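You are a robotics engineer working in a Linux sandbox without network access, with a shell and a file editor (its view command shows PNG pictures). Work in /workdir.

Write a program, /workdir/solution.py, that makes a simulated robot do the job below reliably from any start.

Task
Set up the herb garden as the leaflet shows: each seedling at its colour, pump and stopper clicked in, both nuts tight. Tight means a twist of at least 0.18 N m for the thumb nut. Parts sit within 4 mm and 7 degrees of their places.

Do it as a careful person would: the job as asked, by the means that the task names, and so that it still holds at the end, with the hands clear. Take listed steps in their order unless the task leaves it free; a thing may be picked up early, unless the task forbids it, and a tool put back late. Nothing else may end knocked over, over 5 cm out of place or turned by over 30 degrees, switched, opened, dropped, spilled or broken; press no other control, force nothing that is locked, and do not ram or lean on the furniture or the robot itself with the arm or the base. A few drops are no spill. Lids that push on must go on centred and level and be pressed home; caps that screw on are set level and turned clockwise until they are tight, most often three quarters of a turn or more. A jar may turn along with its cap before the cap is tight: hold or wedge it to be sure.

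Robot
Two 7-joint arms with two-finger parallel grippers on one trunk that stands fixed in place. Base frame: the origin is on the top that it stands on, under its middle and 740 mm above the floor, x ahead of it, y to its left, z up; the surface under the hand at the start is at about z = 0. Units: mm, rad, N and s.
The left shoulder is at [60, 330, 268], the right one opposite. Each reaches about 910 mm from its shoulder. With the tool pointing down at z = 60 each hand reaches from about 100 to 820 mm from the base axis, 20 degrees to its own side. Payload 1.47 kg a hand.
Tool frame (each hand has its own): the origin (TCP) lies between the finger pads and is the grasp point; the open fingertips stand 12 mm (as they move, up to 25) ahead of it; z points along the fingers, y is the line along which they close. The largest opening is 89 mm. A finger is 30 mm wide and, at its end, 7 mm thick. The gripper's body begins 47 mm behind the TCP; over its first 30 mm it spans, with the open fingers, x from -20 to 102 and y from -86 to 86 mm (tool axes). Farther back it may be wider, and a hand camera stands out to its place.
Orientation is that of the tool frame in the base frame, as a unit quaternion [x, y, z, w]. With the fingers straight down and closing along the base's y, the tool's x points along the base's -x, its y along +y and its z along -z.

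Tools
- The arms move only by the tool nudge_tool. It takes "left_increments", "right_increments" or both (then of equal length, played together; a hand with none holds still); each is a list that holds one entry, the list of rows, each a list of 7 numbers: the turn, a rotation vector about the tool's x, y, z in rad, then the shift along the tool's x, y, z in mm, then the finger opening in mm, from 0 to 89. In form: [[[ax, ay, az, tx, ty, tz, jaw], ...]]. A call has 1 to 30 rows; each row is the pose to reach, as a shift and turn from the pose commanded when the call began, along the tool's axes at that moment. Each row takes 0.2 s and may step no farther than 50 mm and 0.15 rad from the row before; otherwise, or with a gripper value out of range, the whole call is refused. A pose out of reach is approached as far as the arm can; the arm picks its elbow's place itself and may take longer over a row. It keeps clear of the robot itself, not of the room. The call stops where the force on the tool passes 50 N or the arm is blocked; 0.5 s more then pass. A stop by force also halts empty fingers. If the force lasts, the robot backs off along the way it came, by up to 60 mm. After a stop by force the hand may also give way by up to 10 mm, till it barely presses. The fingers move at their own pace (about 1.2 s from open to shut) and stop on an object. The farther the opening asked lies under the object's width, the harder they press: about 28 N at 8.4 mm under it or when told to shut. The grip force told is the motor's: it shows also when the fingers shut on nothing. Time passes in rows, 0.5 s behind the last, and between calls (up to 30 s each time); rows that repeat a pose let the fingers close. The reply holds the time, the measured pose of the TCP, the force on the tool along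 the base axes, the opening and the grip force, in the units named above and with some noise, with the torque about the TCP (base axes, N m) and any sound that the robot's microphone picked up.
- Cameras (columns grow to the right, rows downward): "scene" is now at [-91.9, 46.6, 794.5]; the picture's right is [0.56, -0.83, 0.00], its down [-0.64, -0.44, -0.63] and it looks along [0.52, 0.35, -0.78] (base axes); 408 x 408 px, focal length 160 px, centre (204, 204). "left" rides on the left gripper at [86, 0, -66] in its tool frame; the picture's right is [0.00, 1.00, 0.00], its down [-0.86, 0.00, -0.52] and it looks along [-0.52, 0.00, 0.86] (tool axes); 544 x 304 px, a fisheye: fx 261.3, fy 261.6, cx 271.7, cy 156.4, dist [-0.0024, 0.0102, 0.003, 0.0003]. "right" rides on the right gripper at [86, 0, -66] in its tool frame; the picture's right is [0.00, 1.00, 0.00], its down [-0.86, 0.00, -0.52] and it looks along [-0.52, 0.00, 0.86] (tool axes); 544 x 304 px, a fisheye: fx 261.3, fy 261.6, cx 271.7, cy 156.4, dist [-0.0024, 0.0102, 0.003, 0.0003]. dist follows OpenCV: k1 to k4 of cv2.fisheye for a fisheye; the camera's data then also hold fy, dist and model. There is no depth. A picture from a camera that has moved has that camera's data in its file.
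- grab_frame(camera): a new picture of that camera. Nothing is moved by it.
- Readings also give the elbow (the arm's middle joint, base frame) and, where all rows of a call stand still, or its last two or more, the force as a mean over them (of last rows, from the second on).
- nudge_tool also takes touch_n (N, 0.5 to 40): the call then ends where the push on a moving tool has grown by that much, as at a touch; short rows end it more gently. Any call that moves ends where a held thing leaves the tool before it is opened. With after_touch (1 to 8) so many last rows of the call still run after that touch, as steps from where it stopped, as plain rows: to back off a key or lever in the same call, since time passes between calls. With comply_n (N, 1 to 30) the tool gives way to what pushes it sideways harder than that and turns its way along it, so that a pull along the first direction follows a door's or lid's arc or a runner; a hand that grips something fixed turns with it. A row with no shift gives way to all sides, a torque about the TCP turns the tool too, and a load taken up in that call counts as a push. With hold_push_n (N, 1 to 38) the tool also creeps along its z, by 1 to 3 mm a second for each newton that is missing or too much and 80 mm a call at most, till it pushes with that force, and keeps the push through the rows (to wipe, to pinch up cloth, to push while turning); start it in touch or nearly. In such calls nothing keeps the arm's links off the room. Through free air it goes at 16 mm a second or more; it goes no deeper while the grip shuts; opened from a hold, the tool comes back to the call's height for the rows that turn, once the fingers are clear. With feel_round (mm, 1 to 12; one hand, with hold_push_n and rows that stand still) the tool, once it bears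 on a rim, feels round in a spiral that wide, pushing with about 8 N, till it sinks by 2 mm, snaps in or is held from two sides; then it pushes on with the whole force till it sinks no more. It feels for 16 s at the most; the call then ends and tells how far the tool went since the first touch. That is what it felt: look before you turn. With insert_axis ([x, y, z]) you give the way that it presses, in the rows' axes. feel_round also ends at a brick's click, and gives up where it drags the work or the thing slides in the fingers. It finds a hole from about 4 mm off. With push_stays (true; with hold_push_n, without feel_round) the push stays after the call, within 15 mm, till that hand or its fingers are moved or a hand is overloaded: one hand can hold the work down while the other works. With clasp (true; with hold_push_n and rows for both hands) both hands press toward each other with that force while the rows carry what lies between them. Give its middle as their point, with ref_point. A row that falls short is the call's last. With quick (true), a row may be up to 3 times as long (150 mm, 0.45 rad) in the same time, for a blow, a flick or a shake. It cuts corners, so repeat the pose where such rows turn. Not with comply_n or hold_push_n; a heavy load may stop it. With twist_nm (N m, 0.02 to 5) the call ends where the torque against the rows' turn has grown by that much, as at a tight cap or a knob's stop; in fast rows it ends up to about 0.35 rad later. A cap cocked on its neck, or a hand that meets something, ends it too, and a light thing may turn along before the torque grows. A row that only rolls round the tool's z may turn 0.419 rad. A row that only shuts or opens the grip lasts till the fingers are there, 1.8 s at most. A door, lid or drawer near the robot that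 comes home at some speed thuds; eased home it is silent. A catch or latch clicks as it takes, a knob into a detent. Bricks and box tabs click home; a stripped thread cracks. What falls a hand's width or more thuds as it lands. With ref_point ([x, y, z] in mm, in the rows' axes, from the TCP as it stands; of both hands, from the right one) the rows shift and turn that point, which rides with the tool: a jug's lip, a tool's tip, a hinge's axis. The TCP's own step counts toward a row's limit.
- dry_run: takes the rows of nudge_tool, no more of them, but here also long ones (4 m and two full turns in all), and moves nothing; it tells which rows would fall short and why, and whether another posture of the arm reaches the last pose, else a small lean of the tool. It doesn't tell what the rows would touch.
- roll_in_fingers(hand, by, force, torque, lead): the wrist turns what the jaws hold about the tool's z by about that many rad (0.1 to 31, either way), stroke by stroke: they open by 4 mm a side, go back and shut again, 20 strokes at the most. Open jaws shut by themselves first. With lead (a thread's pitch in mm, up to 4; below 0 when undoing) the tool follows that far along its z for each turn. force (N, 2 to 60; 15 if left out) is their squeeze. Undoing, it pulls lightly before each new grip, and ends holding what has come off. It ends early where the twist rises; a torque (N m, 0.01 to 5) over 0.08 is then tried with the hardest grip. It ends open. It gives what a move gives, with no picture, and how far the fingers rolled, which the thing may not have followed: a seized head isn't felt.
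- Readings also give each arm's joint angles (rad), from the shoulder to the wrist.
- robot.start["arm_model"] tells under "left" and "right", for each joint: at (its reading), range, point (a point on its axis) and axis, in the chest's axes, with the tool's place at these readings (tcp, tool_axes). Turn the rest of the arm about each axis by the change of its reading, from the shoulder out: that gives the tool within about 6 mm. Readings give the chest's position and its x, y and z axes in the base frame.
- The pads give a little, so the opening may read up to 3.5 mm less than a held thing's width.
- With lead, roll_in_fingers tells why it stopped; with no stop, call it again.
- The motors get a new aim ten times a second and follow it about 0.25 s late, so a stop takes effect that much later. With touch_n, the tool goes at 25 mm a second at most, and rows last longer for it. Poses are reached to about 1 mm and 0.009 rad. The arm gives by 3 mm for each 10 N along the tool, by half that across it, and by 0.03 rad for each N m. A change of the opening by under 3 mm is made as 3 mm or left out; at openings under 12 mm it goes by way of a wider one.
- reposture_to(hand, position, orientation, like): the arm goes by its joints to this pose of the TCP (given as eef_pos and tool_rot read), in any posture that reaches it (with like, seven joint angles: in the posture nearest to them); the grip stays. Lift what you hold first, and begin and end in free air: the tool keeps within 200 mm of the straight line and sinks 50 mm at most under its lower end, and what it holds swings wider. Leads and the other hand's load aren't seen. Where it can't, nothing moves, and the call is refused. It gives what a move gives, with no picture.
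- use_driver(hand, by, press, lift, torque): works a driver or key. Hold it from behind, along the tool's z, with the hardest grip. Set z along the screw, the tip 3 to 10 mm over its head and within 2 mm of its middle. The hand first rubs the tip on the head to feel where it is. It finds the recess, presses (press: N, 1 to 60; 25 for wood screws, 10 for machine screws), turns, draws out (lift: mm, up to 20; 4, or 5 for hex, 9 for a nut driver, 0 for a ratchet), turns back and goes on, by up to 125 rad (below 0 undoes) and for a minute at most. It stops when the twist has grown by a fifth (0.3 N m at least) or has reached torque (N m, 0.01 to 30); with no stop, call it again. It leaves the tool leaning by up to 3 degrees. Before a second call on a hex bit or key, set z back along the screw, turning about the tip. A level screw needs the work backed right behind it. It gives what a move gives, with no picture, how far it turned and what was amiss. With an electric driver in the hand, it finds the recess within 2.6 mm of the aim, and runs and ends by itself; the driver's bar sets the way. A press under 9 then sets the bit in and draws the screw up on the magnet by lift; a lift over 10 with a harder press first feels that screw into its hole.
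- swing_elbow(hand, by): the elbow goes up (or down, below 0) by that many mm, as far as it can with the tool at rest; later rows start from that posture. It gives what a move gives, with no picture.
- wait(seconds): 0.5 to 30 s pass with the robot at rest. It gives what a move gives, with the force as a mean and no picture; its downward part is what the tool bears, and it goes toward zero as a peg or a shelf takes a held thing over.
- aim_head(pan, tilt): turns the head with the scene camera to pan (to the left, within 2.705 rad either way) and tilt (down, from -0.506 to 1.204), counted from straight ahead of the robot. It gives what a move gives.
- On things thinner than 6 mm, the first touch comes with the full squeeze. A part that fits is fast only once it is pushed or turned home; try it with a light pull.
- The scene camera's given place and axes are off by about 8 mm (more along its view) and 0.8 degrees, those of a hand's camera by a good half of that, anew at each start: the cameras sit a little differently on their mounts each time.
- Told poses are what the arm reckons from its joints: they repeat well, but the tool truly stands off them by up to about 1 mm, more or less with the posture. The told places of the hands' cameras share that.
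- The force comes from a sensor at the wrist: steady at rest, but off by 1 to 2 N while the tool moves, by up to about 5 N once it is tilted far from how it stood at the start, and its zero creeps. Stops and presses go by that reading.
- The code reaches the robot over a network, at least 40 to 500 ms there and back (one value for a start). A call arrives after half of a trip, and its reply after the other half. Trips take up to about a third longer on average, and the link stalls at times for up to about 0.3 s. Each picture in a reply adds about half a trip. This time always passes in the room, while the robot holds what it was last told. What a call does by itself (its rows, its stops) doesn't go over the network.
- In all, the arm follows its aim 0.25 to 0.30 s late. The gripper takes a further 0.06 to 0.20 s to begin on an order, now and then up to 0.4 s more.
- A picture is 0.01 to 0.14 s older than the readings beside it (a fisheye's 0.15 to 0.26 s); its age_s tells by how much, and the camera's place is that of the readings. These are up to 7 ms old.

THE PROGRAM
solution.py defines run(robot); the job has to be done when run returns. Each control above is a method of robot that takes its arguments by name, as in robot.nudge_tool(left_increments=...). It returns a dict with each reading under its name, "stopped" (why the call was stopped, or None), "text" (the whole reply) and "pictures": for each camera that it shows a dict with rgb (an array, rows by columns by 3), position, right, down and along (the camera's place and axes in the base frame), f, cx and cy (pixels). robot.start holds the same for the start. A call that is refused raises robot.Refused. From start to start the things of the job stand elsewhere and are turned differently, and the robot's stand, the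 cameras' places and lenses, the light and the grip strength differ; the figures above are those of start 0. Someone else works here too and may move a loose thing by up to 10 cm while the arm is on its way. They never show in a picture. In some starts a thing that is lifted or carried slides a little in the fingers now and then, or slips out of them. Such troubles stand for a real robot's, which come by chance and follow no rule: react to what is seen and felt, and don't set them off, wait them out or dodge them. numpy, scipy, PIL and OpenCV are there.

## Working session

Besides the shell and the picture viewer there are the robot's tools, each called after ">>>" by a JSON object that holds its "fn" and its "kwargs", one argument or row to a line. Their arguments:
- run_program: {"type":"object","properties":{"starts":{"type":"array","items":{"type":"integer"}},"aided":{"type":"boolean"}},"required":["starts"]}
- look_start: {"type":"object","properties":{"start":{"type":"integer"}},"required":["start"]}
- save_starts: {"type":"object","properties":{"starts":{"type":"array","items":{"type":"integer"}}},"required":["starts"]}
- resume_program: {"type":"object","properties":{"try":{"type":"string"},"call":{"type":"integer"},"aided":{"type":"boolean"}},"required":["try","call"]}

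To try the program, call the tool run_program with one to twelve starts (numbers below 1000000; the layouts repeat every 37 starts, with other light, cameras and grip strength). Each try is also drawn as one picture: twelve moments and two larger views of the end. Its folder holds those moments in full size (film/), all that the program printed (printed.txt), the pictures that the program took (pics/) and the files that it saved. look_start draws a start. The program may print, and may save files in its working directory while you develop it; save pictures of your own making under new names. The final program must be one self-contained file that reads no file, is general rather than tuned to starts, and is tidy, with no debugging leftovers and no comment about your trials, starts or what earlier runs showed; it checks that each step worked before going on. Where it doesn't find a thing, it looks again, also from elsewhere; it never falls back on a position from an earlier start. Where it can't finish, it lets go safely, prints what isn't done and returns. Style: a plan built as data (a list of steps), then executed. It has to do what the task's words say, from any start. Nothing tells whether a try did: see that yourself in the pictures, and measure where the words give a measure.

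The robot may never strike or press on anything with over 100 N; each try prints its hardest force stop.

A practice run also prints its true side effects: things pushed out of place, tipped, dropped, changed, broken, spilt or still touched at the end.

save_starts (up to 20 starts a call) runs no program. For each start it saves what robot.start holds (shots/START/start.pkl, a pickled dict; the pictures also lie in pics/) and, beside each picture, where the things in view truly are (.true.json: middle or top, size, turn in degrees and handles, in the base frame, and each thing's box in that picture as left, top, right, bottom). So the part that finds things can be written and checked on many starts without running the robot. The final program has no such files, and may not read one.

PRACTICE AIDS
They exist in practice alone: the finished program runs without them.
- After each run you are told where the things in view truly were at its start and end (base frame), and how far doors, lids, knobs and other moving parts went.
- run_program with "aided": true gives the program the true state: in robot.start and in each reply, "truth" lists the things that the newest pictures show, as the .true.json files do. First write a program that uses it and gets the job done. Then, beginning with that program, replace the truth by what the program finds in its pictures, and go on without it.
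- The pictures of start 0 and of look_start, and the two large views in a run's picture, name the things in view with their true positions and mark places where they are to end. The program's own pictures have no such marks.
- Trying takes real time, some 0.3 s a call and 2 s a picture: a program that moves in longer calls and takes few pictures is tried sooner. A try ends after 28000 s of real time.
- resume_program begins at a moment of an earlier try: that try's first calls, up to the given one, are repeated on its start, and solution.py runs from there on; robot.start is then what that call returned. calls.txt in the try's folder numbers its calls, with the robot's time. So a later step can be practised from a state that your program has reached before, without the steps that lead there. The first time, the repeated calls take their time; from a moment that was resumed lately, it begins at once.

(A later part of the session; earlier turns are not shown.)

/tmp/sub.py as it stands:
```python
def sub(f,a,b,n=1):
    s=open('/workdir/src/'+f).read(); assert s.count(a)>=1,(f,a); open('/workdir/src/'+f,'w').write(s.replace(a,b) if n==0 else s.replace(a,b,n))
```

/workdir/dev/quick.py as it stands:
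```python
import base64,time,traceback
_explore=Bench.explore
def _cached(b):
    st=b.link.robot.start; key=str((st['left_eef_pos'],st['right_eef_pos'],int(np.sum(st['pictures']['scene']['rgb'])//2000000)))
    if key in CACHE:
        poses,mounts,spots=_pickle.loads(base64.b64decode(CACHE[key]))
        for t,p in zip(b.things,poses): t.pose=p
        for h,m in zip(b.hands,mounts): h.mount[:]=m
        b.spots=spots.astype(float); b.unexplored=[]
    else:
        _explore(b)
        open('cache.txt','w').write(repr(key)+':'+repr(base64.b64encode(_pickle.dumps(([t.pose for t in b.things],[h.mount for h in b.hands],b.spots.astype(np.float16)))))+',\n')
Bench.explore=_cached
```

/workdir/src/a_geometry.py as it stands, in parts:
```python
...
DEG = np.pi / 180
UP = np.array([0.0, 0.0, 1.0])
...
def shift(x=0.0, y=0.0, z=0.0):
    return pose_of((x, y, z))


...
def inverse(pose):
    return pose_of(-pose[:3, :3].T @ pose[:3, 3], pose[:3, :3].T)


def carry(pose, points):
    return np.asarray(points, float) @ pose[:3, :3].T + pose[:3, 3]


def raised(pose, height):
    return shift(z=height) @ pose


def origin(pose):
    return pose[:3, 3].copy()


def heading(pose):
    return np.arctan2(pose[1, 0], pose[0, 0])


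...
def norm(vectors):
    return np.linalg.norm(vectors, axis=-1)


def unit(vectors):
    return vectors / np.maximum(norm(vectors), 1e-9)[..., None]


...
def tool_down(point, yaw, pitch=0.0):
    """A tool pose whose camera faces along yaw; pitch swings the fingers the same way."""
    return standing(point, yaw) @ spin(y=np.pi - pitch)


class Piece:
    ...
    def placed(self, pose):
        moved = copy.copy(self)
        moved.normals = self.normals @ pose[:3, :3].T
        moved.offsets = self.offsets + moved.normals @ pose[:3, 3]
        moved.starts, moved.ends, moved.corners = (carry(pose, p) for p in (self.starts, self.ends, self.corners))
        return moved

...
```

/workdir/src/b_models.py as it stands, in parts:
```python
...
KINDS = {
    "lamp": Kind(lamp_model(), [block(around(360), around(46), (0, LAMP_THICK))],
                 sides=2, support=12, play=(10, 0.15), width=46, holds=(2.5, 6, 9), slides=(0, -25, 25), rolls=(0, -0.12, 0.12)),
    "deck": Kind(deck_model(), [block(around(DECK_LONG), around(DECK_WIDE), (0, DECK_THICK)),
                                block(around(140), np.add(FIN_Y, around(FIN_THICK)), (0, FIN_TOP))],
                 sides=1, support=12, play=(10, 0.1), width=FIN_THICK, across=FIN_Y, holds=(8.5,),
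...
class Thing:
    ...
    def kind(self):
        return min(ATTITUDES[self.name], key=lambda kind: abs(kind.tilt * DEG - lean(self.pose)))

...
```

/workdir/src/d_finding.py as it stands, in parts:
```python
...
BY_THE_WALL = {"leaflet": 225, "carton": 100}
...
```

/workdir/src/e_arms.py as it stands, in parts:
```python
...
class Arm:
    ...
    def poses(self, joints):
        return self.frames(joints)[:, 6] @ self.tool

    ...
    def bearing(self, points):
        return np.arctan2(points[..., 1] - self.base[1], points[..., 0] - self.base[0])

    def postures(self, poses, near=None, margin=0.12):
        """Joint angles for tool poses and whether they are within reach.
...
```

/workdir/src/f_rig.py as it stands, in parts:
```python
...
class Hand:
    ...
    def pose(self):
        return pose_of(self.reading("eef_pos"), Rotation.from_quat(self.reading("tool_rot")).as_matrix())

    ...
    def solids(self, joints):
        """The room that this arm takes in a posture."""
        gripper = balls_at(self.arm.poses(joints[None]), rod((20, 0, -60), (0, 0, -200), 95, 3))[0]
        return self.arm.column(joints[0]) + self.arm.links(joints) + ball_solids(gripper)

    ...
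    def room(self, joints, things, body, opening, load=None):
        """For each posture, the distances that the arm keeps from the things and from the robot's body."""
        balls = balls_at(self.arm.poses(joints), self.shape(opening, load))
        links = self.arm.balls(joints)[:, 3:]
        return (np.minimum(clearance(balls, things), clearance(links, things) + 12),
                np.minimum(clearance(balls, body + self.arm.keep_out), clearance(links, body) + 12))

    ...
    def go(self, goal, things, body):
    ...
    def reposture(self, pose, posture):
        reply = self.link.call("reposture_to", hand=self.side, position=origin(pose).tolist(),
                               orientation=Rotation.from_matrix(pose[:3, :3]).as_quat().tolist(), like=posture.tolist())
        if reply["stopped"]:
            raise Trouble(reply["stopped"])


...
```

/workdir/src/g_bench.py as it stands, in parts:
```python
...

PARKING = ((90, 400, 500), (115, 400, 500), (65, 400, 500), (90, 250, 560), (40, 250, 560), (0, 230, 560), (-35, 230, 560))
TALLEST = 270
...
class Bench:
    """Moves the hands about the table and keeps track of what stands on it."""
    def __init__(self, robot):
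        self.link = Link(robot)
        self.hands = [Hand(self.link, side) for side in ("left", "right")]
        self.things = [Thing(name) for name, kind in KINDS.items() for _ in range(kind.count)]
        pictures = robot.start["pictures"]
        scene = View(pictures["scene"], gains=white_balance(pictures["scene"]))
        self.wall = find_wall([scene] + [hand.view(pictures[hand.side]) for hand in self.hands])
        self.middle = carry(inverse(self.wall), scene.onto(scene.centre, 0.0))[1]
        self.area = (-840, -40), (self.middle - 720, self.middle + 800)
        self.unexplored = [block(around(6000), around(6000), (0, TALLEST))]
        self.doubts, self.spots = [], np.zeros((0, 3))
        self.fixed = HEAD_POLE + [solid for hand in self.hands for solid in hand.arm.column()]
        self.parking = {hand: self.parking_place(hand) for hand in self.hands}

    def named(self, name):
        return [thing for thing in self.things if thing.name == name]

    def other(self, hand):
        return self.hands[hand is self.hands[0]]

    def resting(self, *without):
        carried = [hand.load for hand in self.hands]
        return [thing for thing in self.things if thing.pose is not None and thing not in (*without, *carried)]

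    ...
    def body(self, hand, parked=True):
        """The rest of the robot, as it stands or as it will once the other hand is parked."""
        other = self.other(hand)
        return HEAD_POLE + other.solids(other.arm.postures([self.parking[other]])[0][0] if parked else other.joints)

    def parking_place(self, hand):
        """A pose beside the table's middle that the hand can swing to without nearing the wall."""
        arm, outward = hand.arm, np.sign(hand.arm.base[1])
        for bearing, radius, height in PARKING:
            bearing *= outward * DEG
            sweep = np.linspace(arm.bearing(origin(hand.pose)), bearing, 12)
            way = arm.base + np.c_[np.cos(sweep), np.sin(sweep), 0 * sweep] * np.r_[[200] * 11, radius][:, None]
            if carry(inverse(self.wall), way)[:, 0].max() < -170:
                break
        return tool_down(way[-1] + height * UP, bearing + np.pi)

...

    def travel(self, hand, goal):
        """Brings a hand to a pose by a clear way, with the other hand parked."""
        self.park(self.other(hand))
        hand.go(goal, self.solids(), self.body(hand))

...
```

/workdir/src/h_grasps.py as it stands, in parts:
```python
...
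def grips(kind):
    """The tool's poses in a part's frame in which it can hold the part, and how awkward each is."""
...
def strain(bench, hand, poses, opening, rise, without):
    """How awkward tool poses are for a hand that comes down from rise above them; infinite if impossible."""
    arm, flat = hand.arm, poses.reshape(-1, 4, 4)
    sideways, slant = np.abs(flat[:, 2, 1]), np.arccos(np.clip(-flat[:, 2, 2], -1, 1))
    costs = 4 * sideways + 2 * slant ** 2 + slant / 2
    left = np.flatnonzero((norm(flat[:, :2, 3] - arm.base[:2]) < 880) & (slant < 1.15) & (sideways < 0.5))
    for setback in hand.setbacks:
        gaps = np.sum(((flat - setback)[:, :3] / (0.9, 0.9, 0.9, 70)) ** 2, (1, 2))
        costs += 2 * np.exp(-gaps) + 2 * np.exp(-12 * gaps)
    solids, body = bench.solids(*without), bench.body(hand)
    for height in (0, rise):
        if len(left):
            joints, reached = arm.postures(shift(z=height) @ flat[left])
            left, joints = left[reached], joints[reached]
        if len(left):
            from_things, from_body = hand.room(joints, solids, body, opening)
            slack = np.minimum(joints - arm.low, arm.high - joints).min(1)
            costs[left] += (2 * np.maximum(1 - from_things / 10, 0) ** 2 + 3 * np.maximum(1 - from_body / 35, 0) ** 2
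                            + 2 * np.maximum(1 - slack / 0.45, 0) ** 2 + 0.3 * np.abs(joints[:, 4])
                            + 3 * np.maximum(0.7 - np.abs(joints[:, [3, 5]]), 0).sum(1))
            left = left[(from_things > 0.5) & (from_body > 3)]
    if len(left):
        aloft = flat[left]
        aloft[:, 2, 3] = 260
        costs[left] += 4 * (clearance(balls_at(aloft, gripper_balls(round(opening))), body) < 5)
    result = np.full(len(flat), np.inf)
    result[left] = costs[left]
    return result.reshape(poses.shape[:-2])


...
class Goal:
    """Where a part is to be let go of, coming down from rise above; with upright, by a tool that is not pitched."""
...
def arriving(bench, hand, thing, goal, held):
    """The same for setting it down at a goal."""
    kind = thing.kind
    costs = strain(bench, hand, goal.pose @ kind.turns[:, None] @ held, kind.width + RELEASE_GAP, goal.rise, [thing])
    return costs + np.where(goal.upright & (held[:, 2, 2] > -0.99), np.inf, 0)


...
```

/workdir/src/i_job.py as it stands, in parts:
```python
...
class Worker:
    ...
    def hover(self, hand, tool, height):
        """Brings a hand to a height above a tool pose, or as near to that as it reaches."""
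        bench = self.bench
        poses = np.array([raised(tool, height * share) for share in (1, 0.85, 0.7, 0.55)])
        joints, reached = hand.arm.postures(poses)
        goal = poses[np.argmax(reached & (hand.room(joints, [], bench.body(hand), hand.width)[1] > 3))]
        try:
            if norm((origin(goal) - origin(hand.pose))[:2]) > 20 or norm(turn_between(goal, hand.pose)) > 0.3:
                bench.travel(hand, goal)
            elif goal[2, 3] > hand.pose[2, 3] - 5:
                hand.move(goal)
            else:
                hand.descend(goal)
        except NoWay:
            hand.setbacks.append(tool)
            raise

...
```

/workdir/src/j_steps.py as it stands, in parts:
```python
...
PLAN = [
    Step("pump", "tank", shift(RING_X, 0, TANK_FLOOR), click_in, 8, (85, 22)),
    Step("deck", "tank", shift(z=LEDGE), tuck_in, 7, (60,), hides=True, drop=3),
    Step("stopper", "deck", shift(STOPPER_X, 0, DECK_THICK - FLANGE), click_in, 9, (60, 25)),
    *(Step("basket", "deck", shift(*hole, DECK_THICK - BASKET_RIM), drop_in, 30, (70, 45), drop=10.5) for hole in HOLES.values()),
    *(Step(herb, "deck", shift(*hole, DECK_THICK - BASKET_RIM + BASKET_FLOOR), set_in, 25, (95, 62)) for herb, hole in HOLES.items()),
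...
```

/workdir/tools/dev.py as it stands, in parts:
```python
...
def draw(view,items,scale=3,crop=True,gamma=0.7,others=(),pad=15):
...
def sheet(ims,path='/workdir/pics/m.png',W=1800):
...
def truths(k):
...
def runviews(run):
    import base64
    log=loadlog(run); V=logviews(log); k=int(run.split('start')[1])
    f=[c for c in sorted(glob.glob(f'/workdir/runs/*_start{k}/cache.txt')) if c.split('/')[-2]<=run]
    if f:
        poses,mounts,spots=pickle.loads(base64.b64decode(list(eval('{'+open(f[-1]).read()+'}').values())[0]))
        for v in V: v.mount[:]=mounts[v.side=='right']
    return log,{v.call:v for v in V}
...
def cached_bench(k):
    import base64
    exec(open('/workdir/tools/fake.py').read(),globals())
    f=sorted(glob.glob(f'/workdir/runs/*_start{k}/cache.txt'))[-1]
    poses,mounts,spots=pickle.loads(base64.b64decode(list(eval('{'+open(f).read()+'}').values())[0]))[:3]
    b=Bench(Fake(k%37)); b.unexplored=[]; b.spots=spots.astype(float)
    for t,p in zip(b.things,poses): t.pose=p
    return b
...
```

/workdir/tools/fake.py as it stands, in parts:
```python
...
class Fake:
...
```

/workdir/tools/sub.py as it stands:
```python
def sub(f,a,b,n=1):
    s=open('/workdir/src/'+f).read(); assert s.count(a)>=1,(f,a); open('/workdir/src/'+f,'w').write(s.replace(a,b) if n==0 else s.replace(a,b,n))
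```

View /workdir/runs/029_start27/film.png

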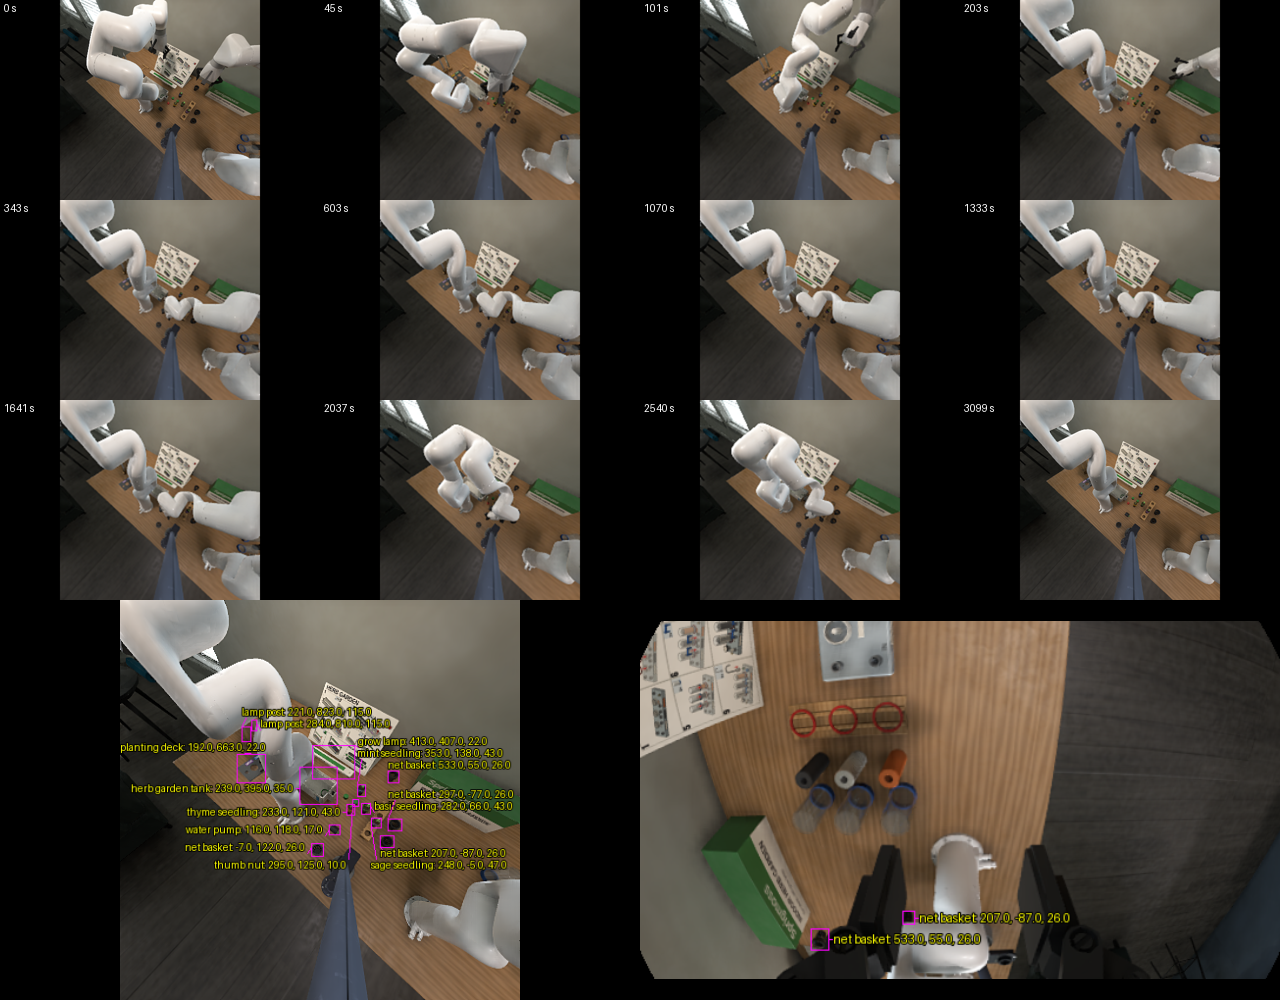

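```bash
cd /workdir; cat > /tmp/d.py <<'E'
exec(open('/workdir/tools/dev.py').read()); exec(open('/workdir/tools/fake.py').read())
b=cached_bench(27); t=b.named('pump')[0]; tank=b.named('tank')[0]
for x in b.things: print(x.name,origin(x.pose).round(),round(heading(x.pose)/DEG),end='; ')
print(origin(b.wall),heading(b.wall)/DEG)
goal=Goal(tank.pose@PLAN[0].seat,85)
up=KINDS['pump']; held,costs=grips(up); P=(goal.pose@up.turns[:,None]@held[held[:,2,2]<-.97]).reshape(-1,4,4)
h=b.hands[0]; j,r=h.arm.postures(P); print(r.sum(),len(r))
for o in b.resting(t):
    a=h.room(j,[p.placed(o.pose) for p in o.kind.hull],[],43)[0]
    if a[r].min()<1: print(o.name,a[r].max().round(1),a[r].min().round(1))
a,c=h.room(j,b.solids(t),b.body(h),43); print(a[r].round(),c[r].round())
log,V=runviews('029_start27')
ks=sorted(V)[:6]
sheet([draw(V[k],[(o.kind.model,o.pose) for o in b.things if o.name in('leaflet','tank','carton','post')],scale=1,crop=False) for k in ks])
E
python3 /tmp/d.py
```

```text
lamp [413. 408.  12.] 90; deck [193. 666.  10.] 175; tank [241. 396.   0.] -90; carton [ 608. -239.    0.] 2; leaflet [470. 383.   0.] -2; stopper [217. 183.   0.] 48; sage [249.  -4.   4.] 0; mint [355. 139.   0.] 0; thyme [235. 122.   0.] 0; basil [283.  67.   1.] 0; basket [533.  57.   0.] 0; basket [ -6. 122.   0.] 0; basket [209. -85.   0.] 0; basket [300. -75.   0.] 0; pump [119. 184.  17.] -97; nut [292. 180.   0.] 0; nut [296. 126.   0.] 0; post [284. 811.   6.] 77; post [221. 824.   6.] 75; [700.   0.   0.] 0.0
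0 144Traceback (most recent call last):
  File "/tmp/d.py", line 10, in <module>
    if a[r].min()<1: print(o.name,a[r].max().round(1),a[r].min().round(1))
       ~~~~~~~~^^
    return umr_minimum(a, axis, None, out, keepdims, initial, where)
ValueError: zero-size array to reduction operation minimum which has no identity
```

View /workdir/pics/m.png

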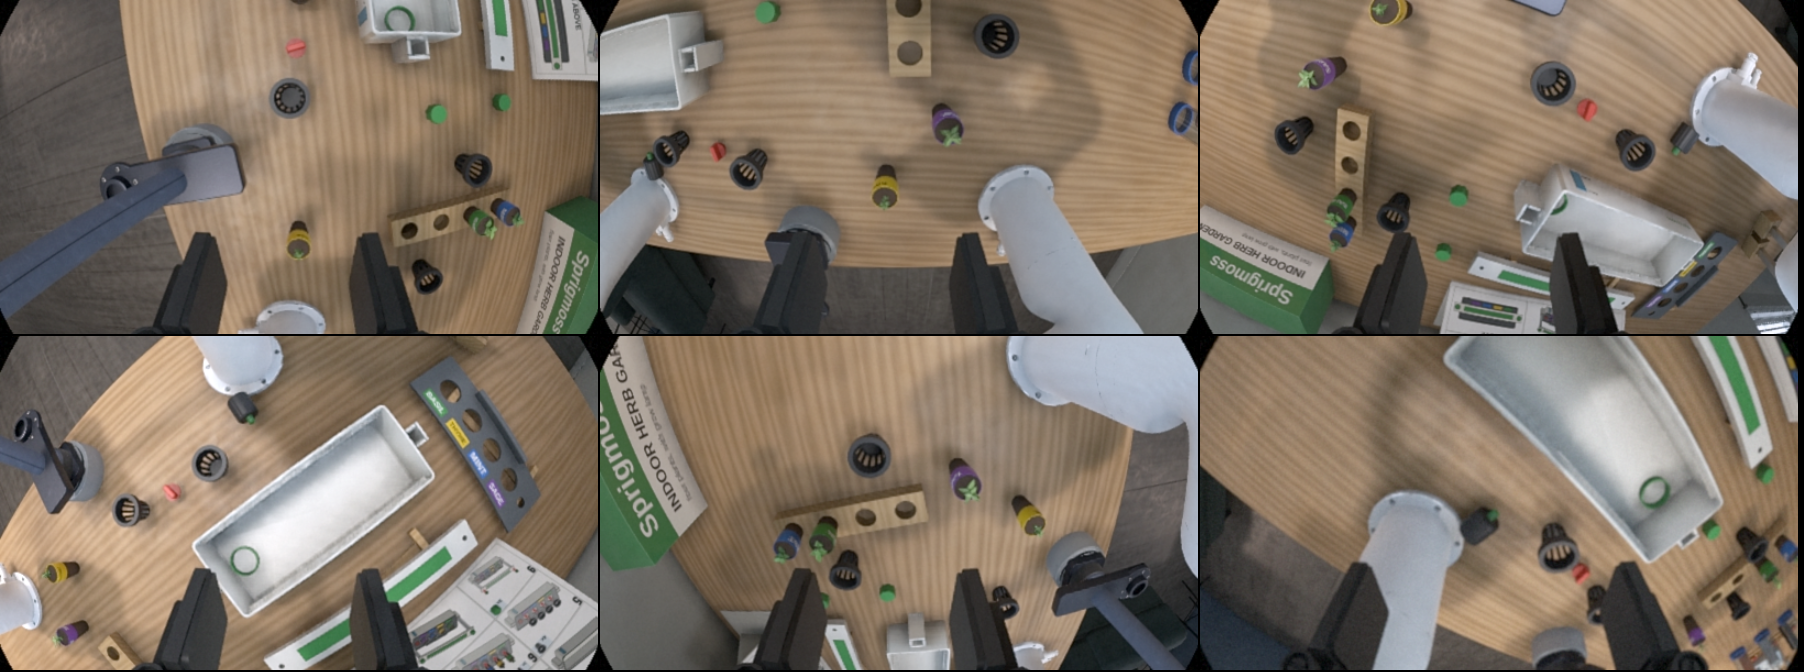

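```bash
cd /workdir; cat > /tmp/d.py <<'E'
exec(open('/workdir/tools/dev.py').read()); exec(open('/workdir/tools/fake.py').read())
b=cached_bench(27); t=b.named('pump')[0]; tank=b.named('tank')[0]
h=b.hands[0]; print(h.arm.low,h.arm.high,h.arm.base)
goal=Goal(tank.pose@PLAN[0].seat,85)
up=KINDS['pump']; held,costs=grips(up); P=(goal.pose@up.turns[:,None]@held[held[:,2,2]<-.97]).reshape(-1,4,4)
j,r=h.arm.postures(P); print(j[::13]); print(P[0].round(2))
for z in (30,45,60,90,130):
    out=[]
    for rad in range(120,300,15):
        j,r=h.arm.postures([tool_down(h.arm.base+(rad,0,z),np.pi)]); out.append(f'{rad}:{"ok" if r[0] else "--"}')
    print(z,*out)
j,r=h.arm.postures([tool_down(h.arm.base+(rad,0,45),np.pi) for rad in (150,190,230)]); print(j,r)
E
python3 /tmp/d.py
```

```text
[-3.05 -2.02 -3.05 -0.05 -3.05 -1.66 -3.05] [3.05 2.06 3.05 3.16 3.05 3.11 3.05] [ 60.07 329.99   0.  ]
[[ 0.43 -0.62  0.    3.15 -0.25  0.69  2.2 ]
 [ 0.29 -0.71  0.    3.22  0.    0.63  2.39]
 [ 0.25 -1.11  0.    3.4   0.07  0.69  2.82]
 [ 0.25 -0.43  0.    3.07  0.07  0.67 -2.95]
 [ 0.29 -0.62  0.    3.23  0.    0.53 -2.32]
 [ 0.42 -0.65  0.    3.24 -0.33  0.56 -1.39]
 [ 0.16 -0.85  0.    3.29  0.27  0.65 -1.36]
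 [ 0.29 -0.71  0.    3.22  0.    0.63 -0.49]
 [ 0.29 -0.49  0.    3.06  0.01  0.74  0.02]
 [ 0.36 -0.88  0.    3.37 -0.21  0.52  0.8 ]
 [ 0.29 -0.62  0.    3.23  0.    0.53  1.08]
 [ 0.16 -0.6   0.    3.21  0.32  0.58  1.2 ]]
[[ -0.     1.    -0.   240.82]
 [  0.98   0.     0.17 273.34]
 [  0.17   0.    -0.98  48.28]
 [  0.     0.     0.     1.  ]]
30 120:-- 135:-- 150:-- 165:-- 180:-- 195:-- 210:-- 225:-- 240:-- 255:ok 270:ok 285:ok
45 120:-- 135:-- 150:-- 165:-- 180:-- 195:-- 210:-- 225:-- 240:-- 255:ok 270:ok 285:ok
60 120:-- 135:-- 150:-- 165:-- 180:-- 195:-- 210:-- 225:-- 240:-- 255:ok 270:ok 285:ok
90 120:-- 135:-- 150:-- 165:-- 180:-- 195:-- 210:-- 225:-- 240:ok 255:ok 270:ok 285:ok
130 120:-- 135:-- 150:-- 165:-- 180:-- 195:-- 210:ok 225:ok 240:ok 255:ok 270:ok 285:ok
[[ 0.   -1.16  0.    3.37  0.    0.93  0.  ]
 [ 0.   -0.69  0.    3.22  0.    0.62  0.  ]
 [ 0.   -0.44  0.    3.08  0.    0.5   0.  ]] [False False False]
```

```bash
cd /workdir; cat > /tmp/d.py <<'E'
exec(open('/workdir/tools/dev.py').read()); exec(open('/workdir/tools/fake.py').read())
b=Bench(Fake(27))
for h in b.hands:
    print(h.arm.axes[[0,2]])
    for r in (400,415,430,445,460):
        for z in (450,500): print(r,z,h.arm.postures([tool_down(h.arm.base+(r,0,z),np.pi)])[0][0],end=' ')
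        print()
for k in range(37):
    b=Bench(Fake(k)); s=[(round(h.arm.bearing(origin(b.parking[h]))/DEG),round(norm((origin(b.parking[h])-h.arm.base)[:2]))) for h in b.hands]
    if s!=[(90,400),(-90,400)]: print(k,round(heading(b.wall)/DEG),s)
E
python3 /tmp/d.py
```

```text
[[ 0.  0. -1.]
 [ 0. -0. -1.]]
400 450 [-0.   -0.18  0.    1.59  0.    1.73  0.  ] 400 500 [-0.   -0.1   0.    1.34  0.    1.89  0.  ] 
415 450 [-0.   -0.13  0.    1.54  0.    1.73  0.  ] 415 500 [-0.   -0.04  0.    1.28  0.    1.9   0.  ] 
430 450 [-0.   -0.08  0.    1.49  0.    1.74  0.  ] 430 500 [-0.    0.01  0.    1.22  0.    1.91  0.  ] 
445 450 [-0.   -0.03  0.    1.43  0.    1.74  0.  ] 445 500 [-0.    0.07  0.    1.15  0.    1.92  0.  ] 
460 450 [-0.    0.03  0.    1.36  0.    1.75  0.  ] 460 500 [-0.    0.14  0.    1.06  0.    1.94  0.  ] 
[[ 0.  0.  1.]
 [ 0. -0.  1.]]
400 450 [ 0.   -0.18  0.    1.59  0.    1.73  0.  ] 400 500 [ 0.   -0.1   0.    1.34  0.    1.89  0.  ] 
415 450 [ 0.   -0.13  0.    1.54  0.    1.73  0.  ] 415 500 [ 0.   -0.04  0.    1.28  0.    1.9   0.  ] 
430 450 [ 0.   -0.08  0.    1.49  0.    1.74  0.  ] 430 500 [0.   0.01 0.   1.22 0.   1.91 0.  ] 
445 450 [ 0.   -0.03  0.    1.43  0.    1.74  0.  ] 445 500 [0.   0.07 0.   1.15 0.   1.92 0.  ] 
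460 450 [0.   0.03 0.   1.36 0.   1.75 0.  ] 460 500 [0.   0.14 0.   1.06 0.   1.94 0.  ] 
6 44 [(0, 230), (-90, 400)]
33 45 [(-35, 230), (-90, 400)]
34 -46 [(90, 400), (35, 230)]
```

```bash
cd /workdir; python3 - <<'E'
import sys; sys.path.insert(0,'/workdir/tools')
from sub import sub
sub('g_bench.py','PARKING = ((90, 400, 500), (115, 400, 500), (65, 400, 500), (90, 250, 560), (40, 250, 560), (0, 230, 560), (-35, 230, 560))',
 '''PARKING = ((90, 427, 500, 70), (115, 427, 500, 45), (65, 427, 500, 95),
           (90, 250, 560, 0), (40, 250, 560, 0), (0, 230, 560, 0), (-35, 230, 560, 0))''')
sub('g_bench.py','other.solids(other.arm.postures([self.parking[other]])[0][0] if parked else other.joints)','other.solids(self.parking[other] if parked else other.joints)')
sub('g_bench.py','self.parking = {hand: self.parking_place(hand) for hand in self.hands}','self.parking = {hand: self.parking_posture(hand) for hand in self.hands}')
s=open('src/g_bench.py').read()
a=s.index('    def parking_place('); b=s.index('    def travel(')
new='''    def parking_posture(self, hand):
        """A posture beside the table's middle that an arm can swing to without nearing the wall.

        Where the upper arm stands upright in it, it is twisted so that the shoulder's bulge faces outward too.
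        """
        arm, outward = hand.arm, np.sign(hand.arm.base[1]) * DEG
        for bearing, radius, height, twist in PARKING:
            sweep = np.linspace(arm.bearing(origin(hand.pose)), bearing * outward, 12)
            way = arm.base + np.c_[np.cos(sweep), np.sin(sweep), 0 * sweep] * np.r_[[200] * 11, radius][:, None]
            if carry(inverse(self.wall), way)[:, 0].max() < -170:
                break
        posture = arm.postures([tool_down(way[-1] + height * UP, bearing * outward + np.pi)])[0][0]
        return posture + arm.sense * outward * twist * np.array([1, 0, -1, 0, 0, 0, 0])

    def park(self, hand):
        posture = self.parking[hand]
        pose = hand.arm.poses(posture[None])[0]
        if norm(origin(hand.pose) - origin(pose)) > 10:
            hand.go(pose, self.solids(), self.body(hand, parked=False))
        if np.abs(hand.joints - posture).max() > 0.3:
            hand.reposture(pose, posture)

'''
open('src/g_bench.py','w').write(s[:a]+new+s[b:])
sub('h_grasps.py','joints, reached = arm.postures(shift(z=height) @ flat[left])','joints, reached = arm.postures(shift(z=height) @ flat[left], margin=0.07)')
sub('h_grasps.py','+ 2 * np.maximum(1 - slack / 0.45, 0) ** 2 + 0.3','+ 2 * np.maximum(1 - slack / 0.45, 0) ** 2 + 4 * (slack < 0.12) + 0.3')
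sub('i_job.py','joints, reached = hand.arm.postures(poses)\n','joints, reached = hand.arm.postures(poses, margin=0.06)\n')
E
cat > tools/seats.py <<'E'
exec(open('/workdir/tools/dev.py').read()); exec(open('/workdir/tools/fake.py').read())
for k in map(int,sys.argv[1:]):
    b=Bench(Fake(k)); b.unexplored=[]
    T=truths(k); tank=b.named('tank')[0]; P0=[t for t in T if t[0]=='tank'][0][1]
    try:
        c=cached_bench(k)
        for n in BY_THE_WALL: b.named(n)[0].pose=c.named(n)[0].pose
    except IndexError: pass
    keep={t:t.pose for t in b.things}
    worst={}
    u=unit((origin(P0)-b.hands[0].arm.base)*(1,1,0))
    for d in (0,-8,8):
        for t in b.things: t.pose=keep[t]
        tank.pose=shift(*d*u)@P0
        for i,step in enumerate(PLAN):
            base=b.named(step.base)[0]; part=[t for t in b.named(step.part) if t.pose is None][0]
            part.pose=shift(3000,0,0)
            g=Goal(raised(base.pose@step.seat,step.drop),step.looks[0],step.finish is tighten)
            held,costs=grips(part.kind)
            c=[(arriving(b,h,part,g,held).min(0)+costs).min() for h in b.hands]
            worst.setdefault((i,step.part),[]).append(c)
            part.pose=base.pose@step.seat
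    print(k,'; '.join(f'{n}{i} '+' '.join(f'{a:.0f}/{c:.0f}' for a,c in v) for (i,n),v in worst.items() if max(min(x) for x in v)>3.5),flush=True)
E
(python3 tools/seats.py $(seq 0 18) > /tmp/o1 2>&1 &); time python3 tools/seats.py $(seq 19 36) > /tmp/o2 2>&1; sleep 15; cat /tmp/o1 /tmp/o2
```

```text
0 
1 
2 
3 
4 
5 
6 
7 
8 
9 
10 
11 
12 
13 
14 
15 
16 
17 
18 
19 
20 
21 
22 
23 deck1 4/4 5/4 4/4
24 pump0 4/inf 4/inf 4/inf
25 
26 
27 
28 
29 
30 
31 
32 
33 
34 
35 
36 
real	4m46.542s
user	4m46.556s
sys	0m1.021s
```

```bash
cd /workdir; ls; wc -l src/*.py; cat tools/build.py
```

```text
dev
old_caches
pics
runs
shots
solution.py
src
start0
surveys
tools
   187 src/a_geometry.py
   265 src/b_models.py
   280 src/c_vision.py
   223 src/d_finding.py
   114 src/e_arms.py
   284 src/f_rig.py
   246 src/g_bench.py
   186 src/h_grasps.py
   212 src/i_job.py
   259 src/j_steps.py
  2256 total
import glob,sys
src='\n\n'.join(open(f).read().rstrip('\n')+'\n' for f in sorted(glob.glob('/workdir/src/*.py')))
for extra in [a for a in sys.argv[1:] if a!='fresh']:
    if extra.endswith('quick.py'): src+='\n\nCACHE={\n'+''.join(open(f).read() for f in sorted(glob.glob('/workdir/runs/*/cache.txt')) if f.split('/')[-2]>'018' and 'fresh' not in sys.argv)+'}\n'
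    src+='\n\n'+open(extra).read()
open('/workdir/solution.py','w').write(src)
```

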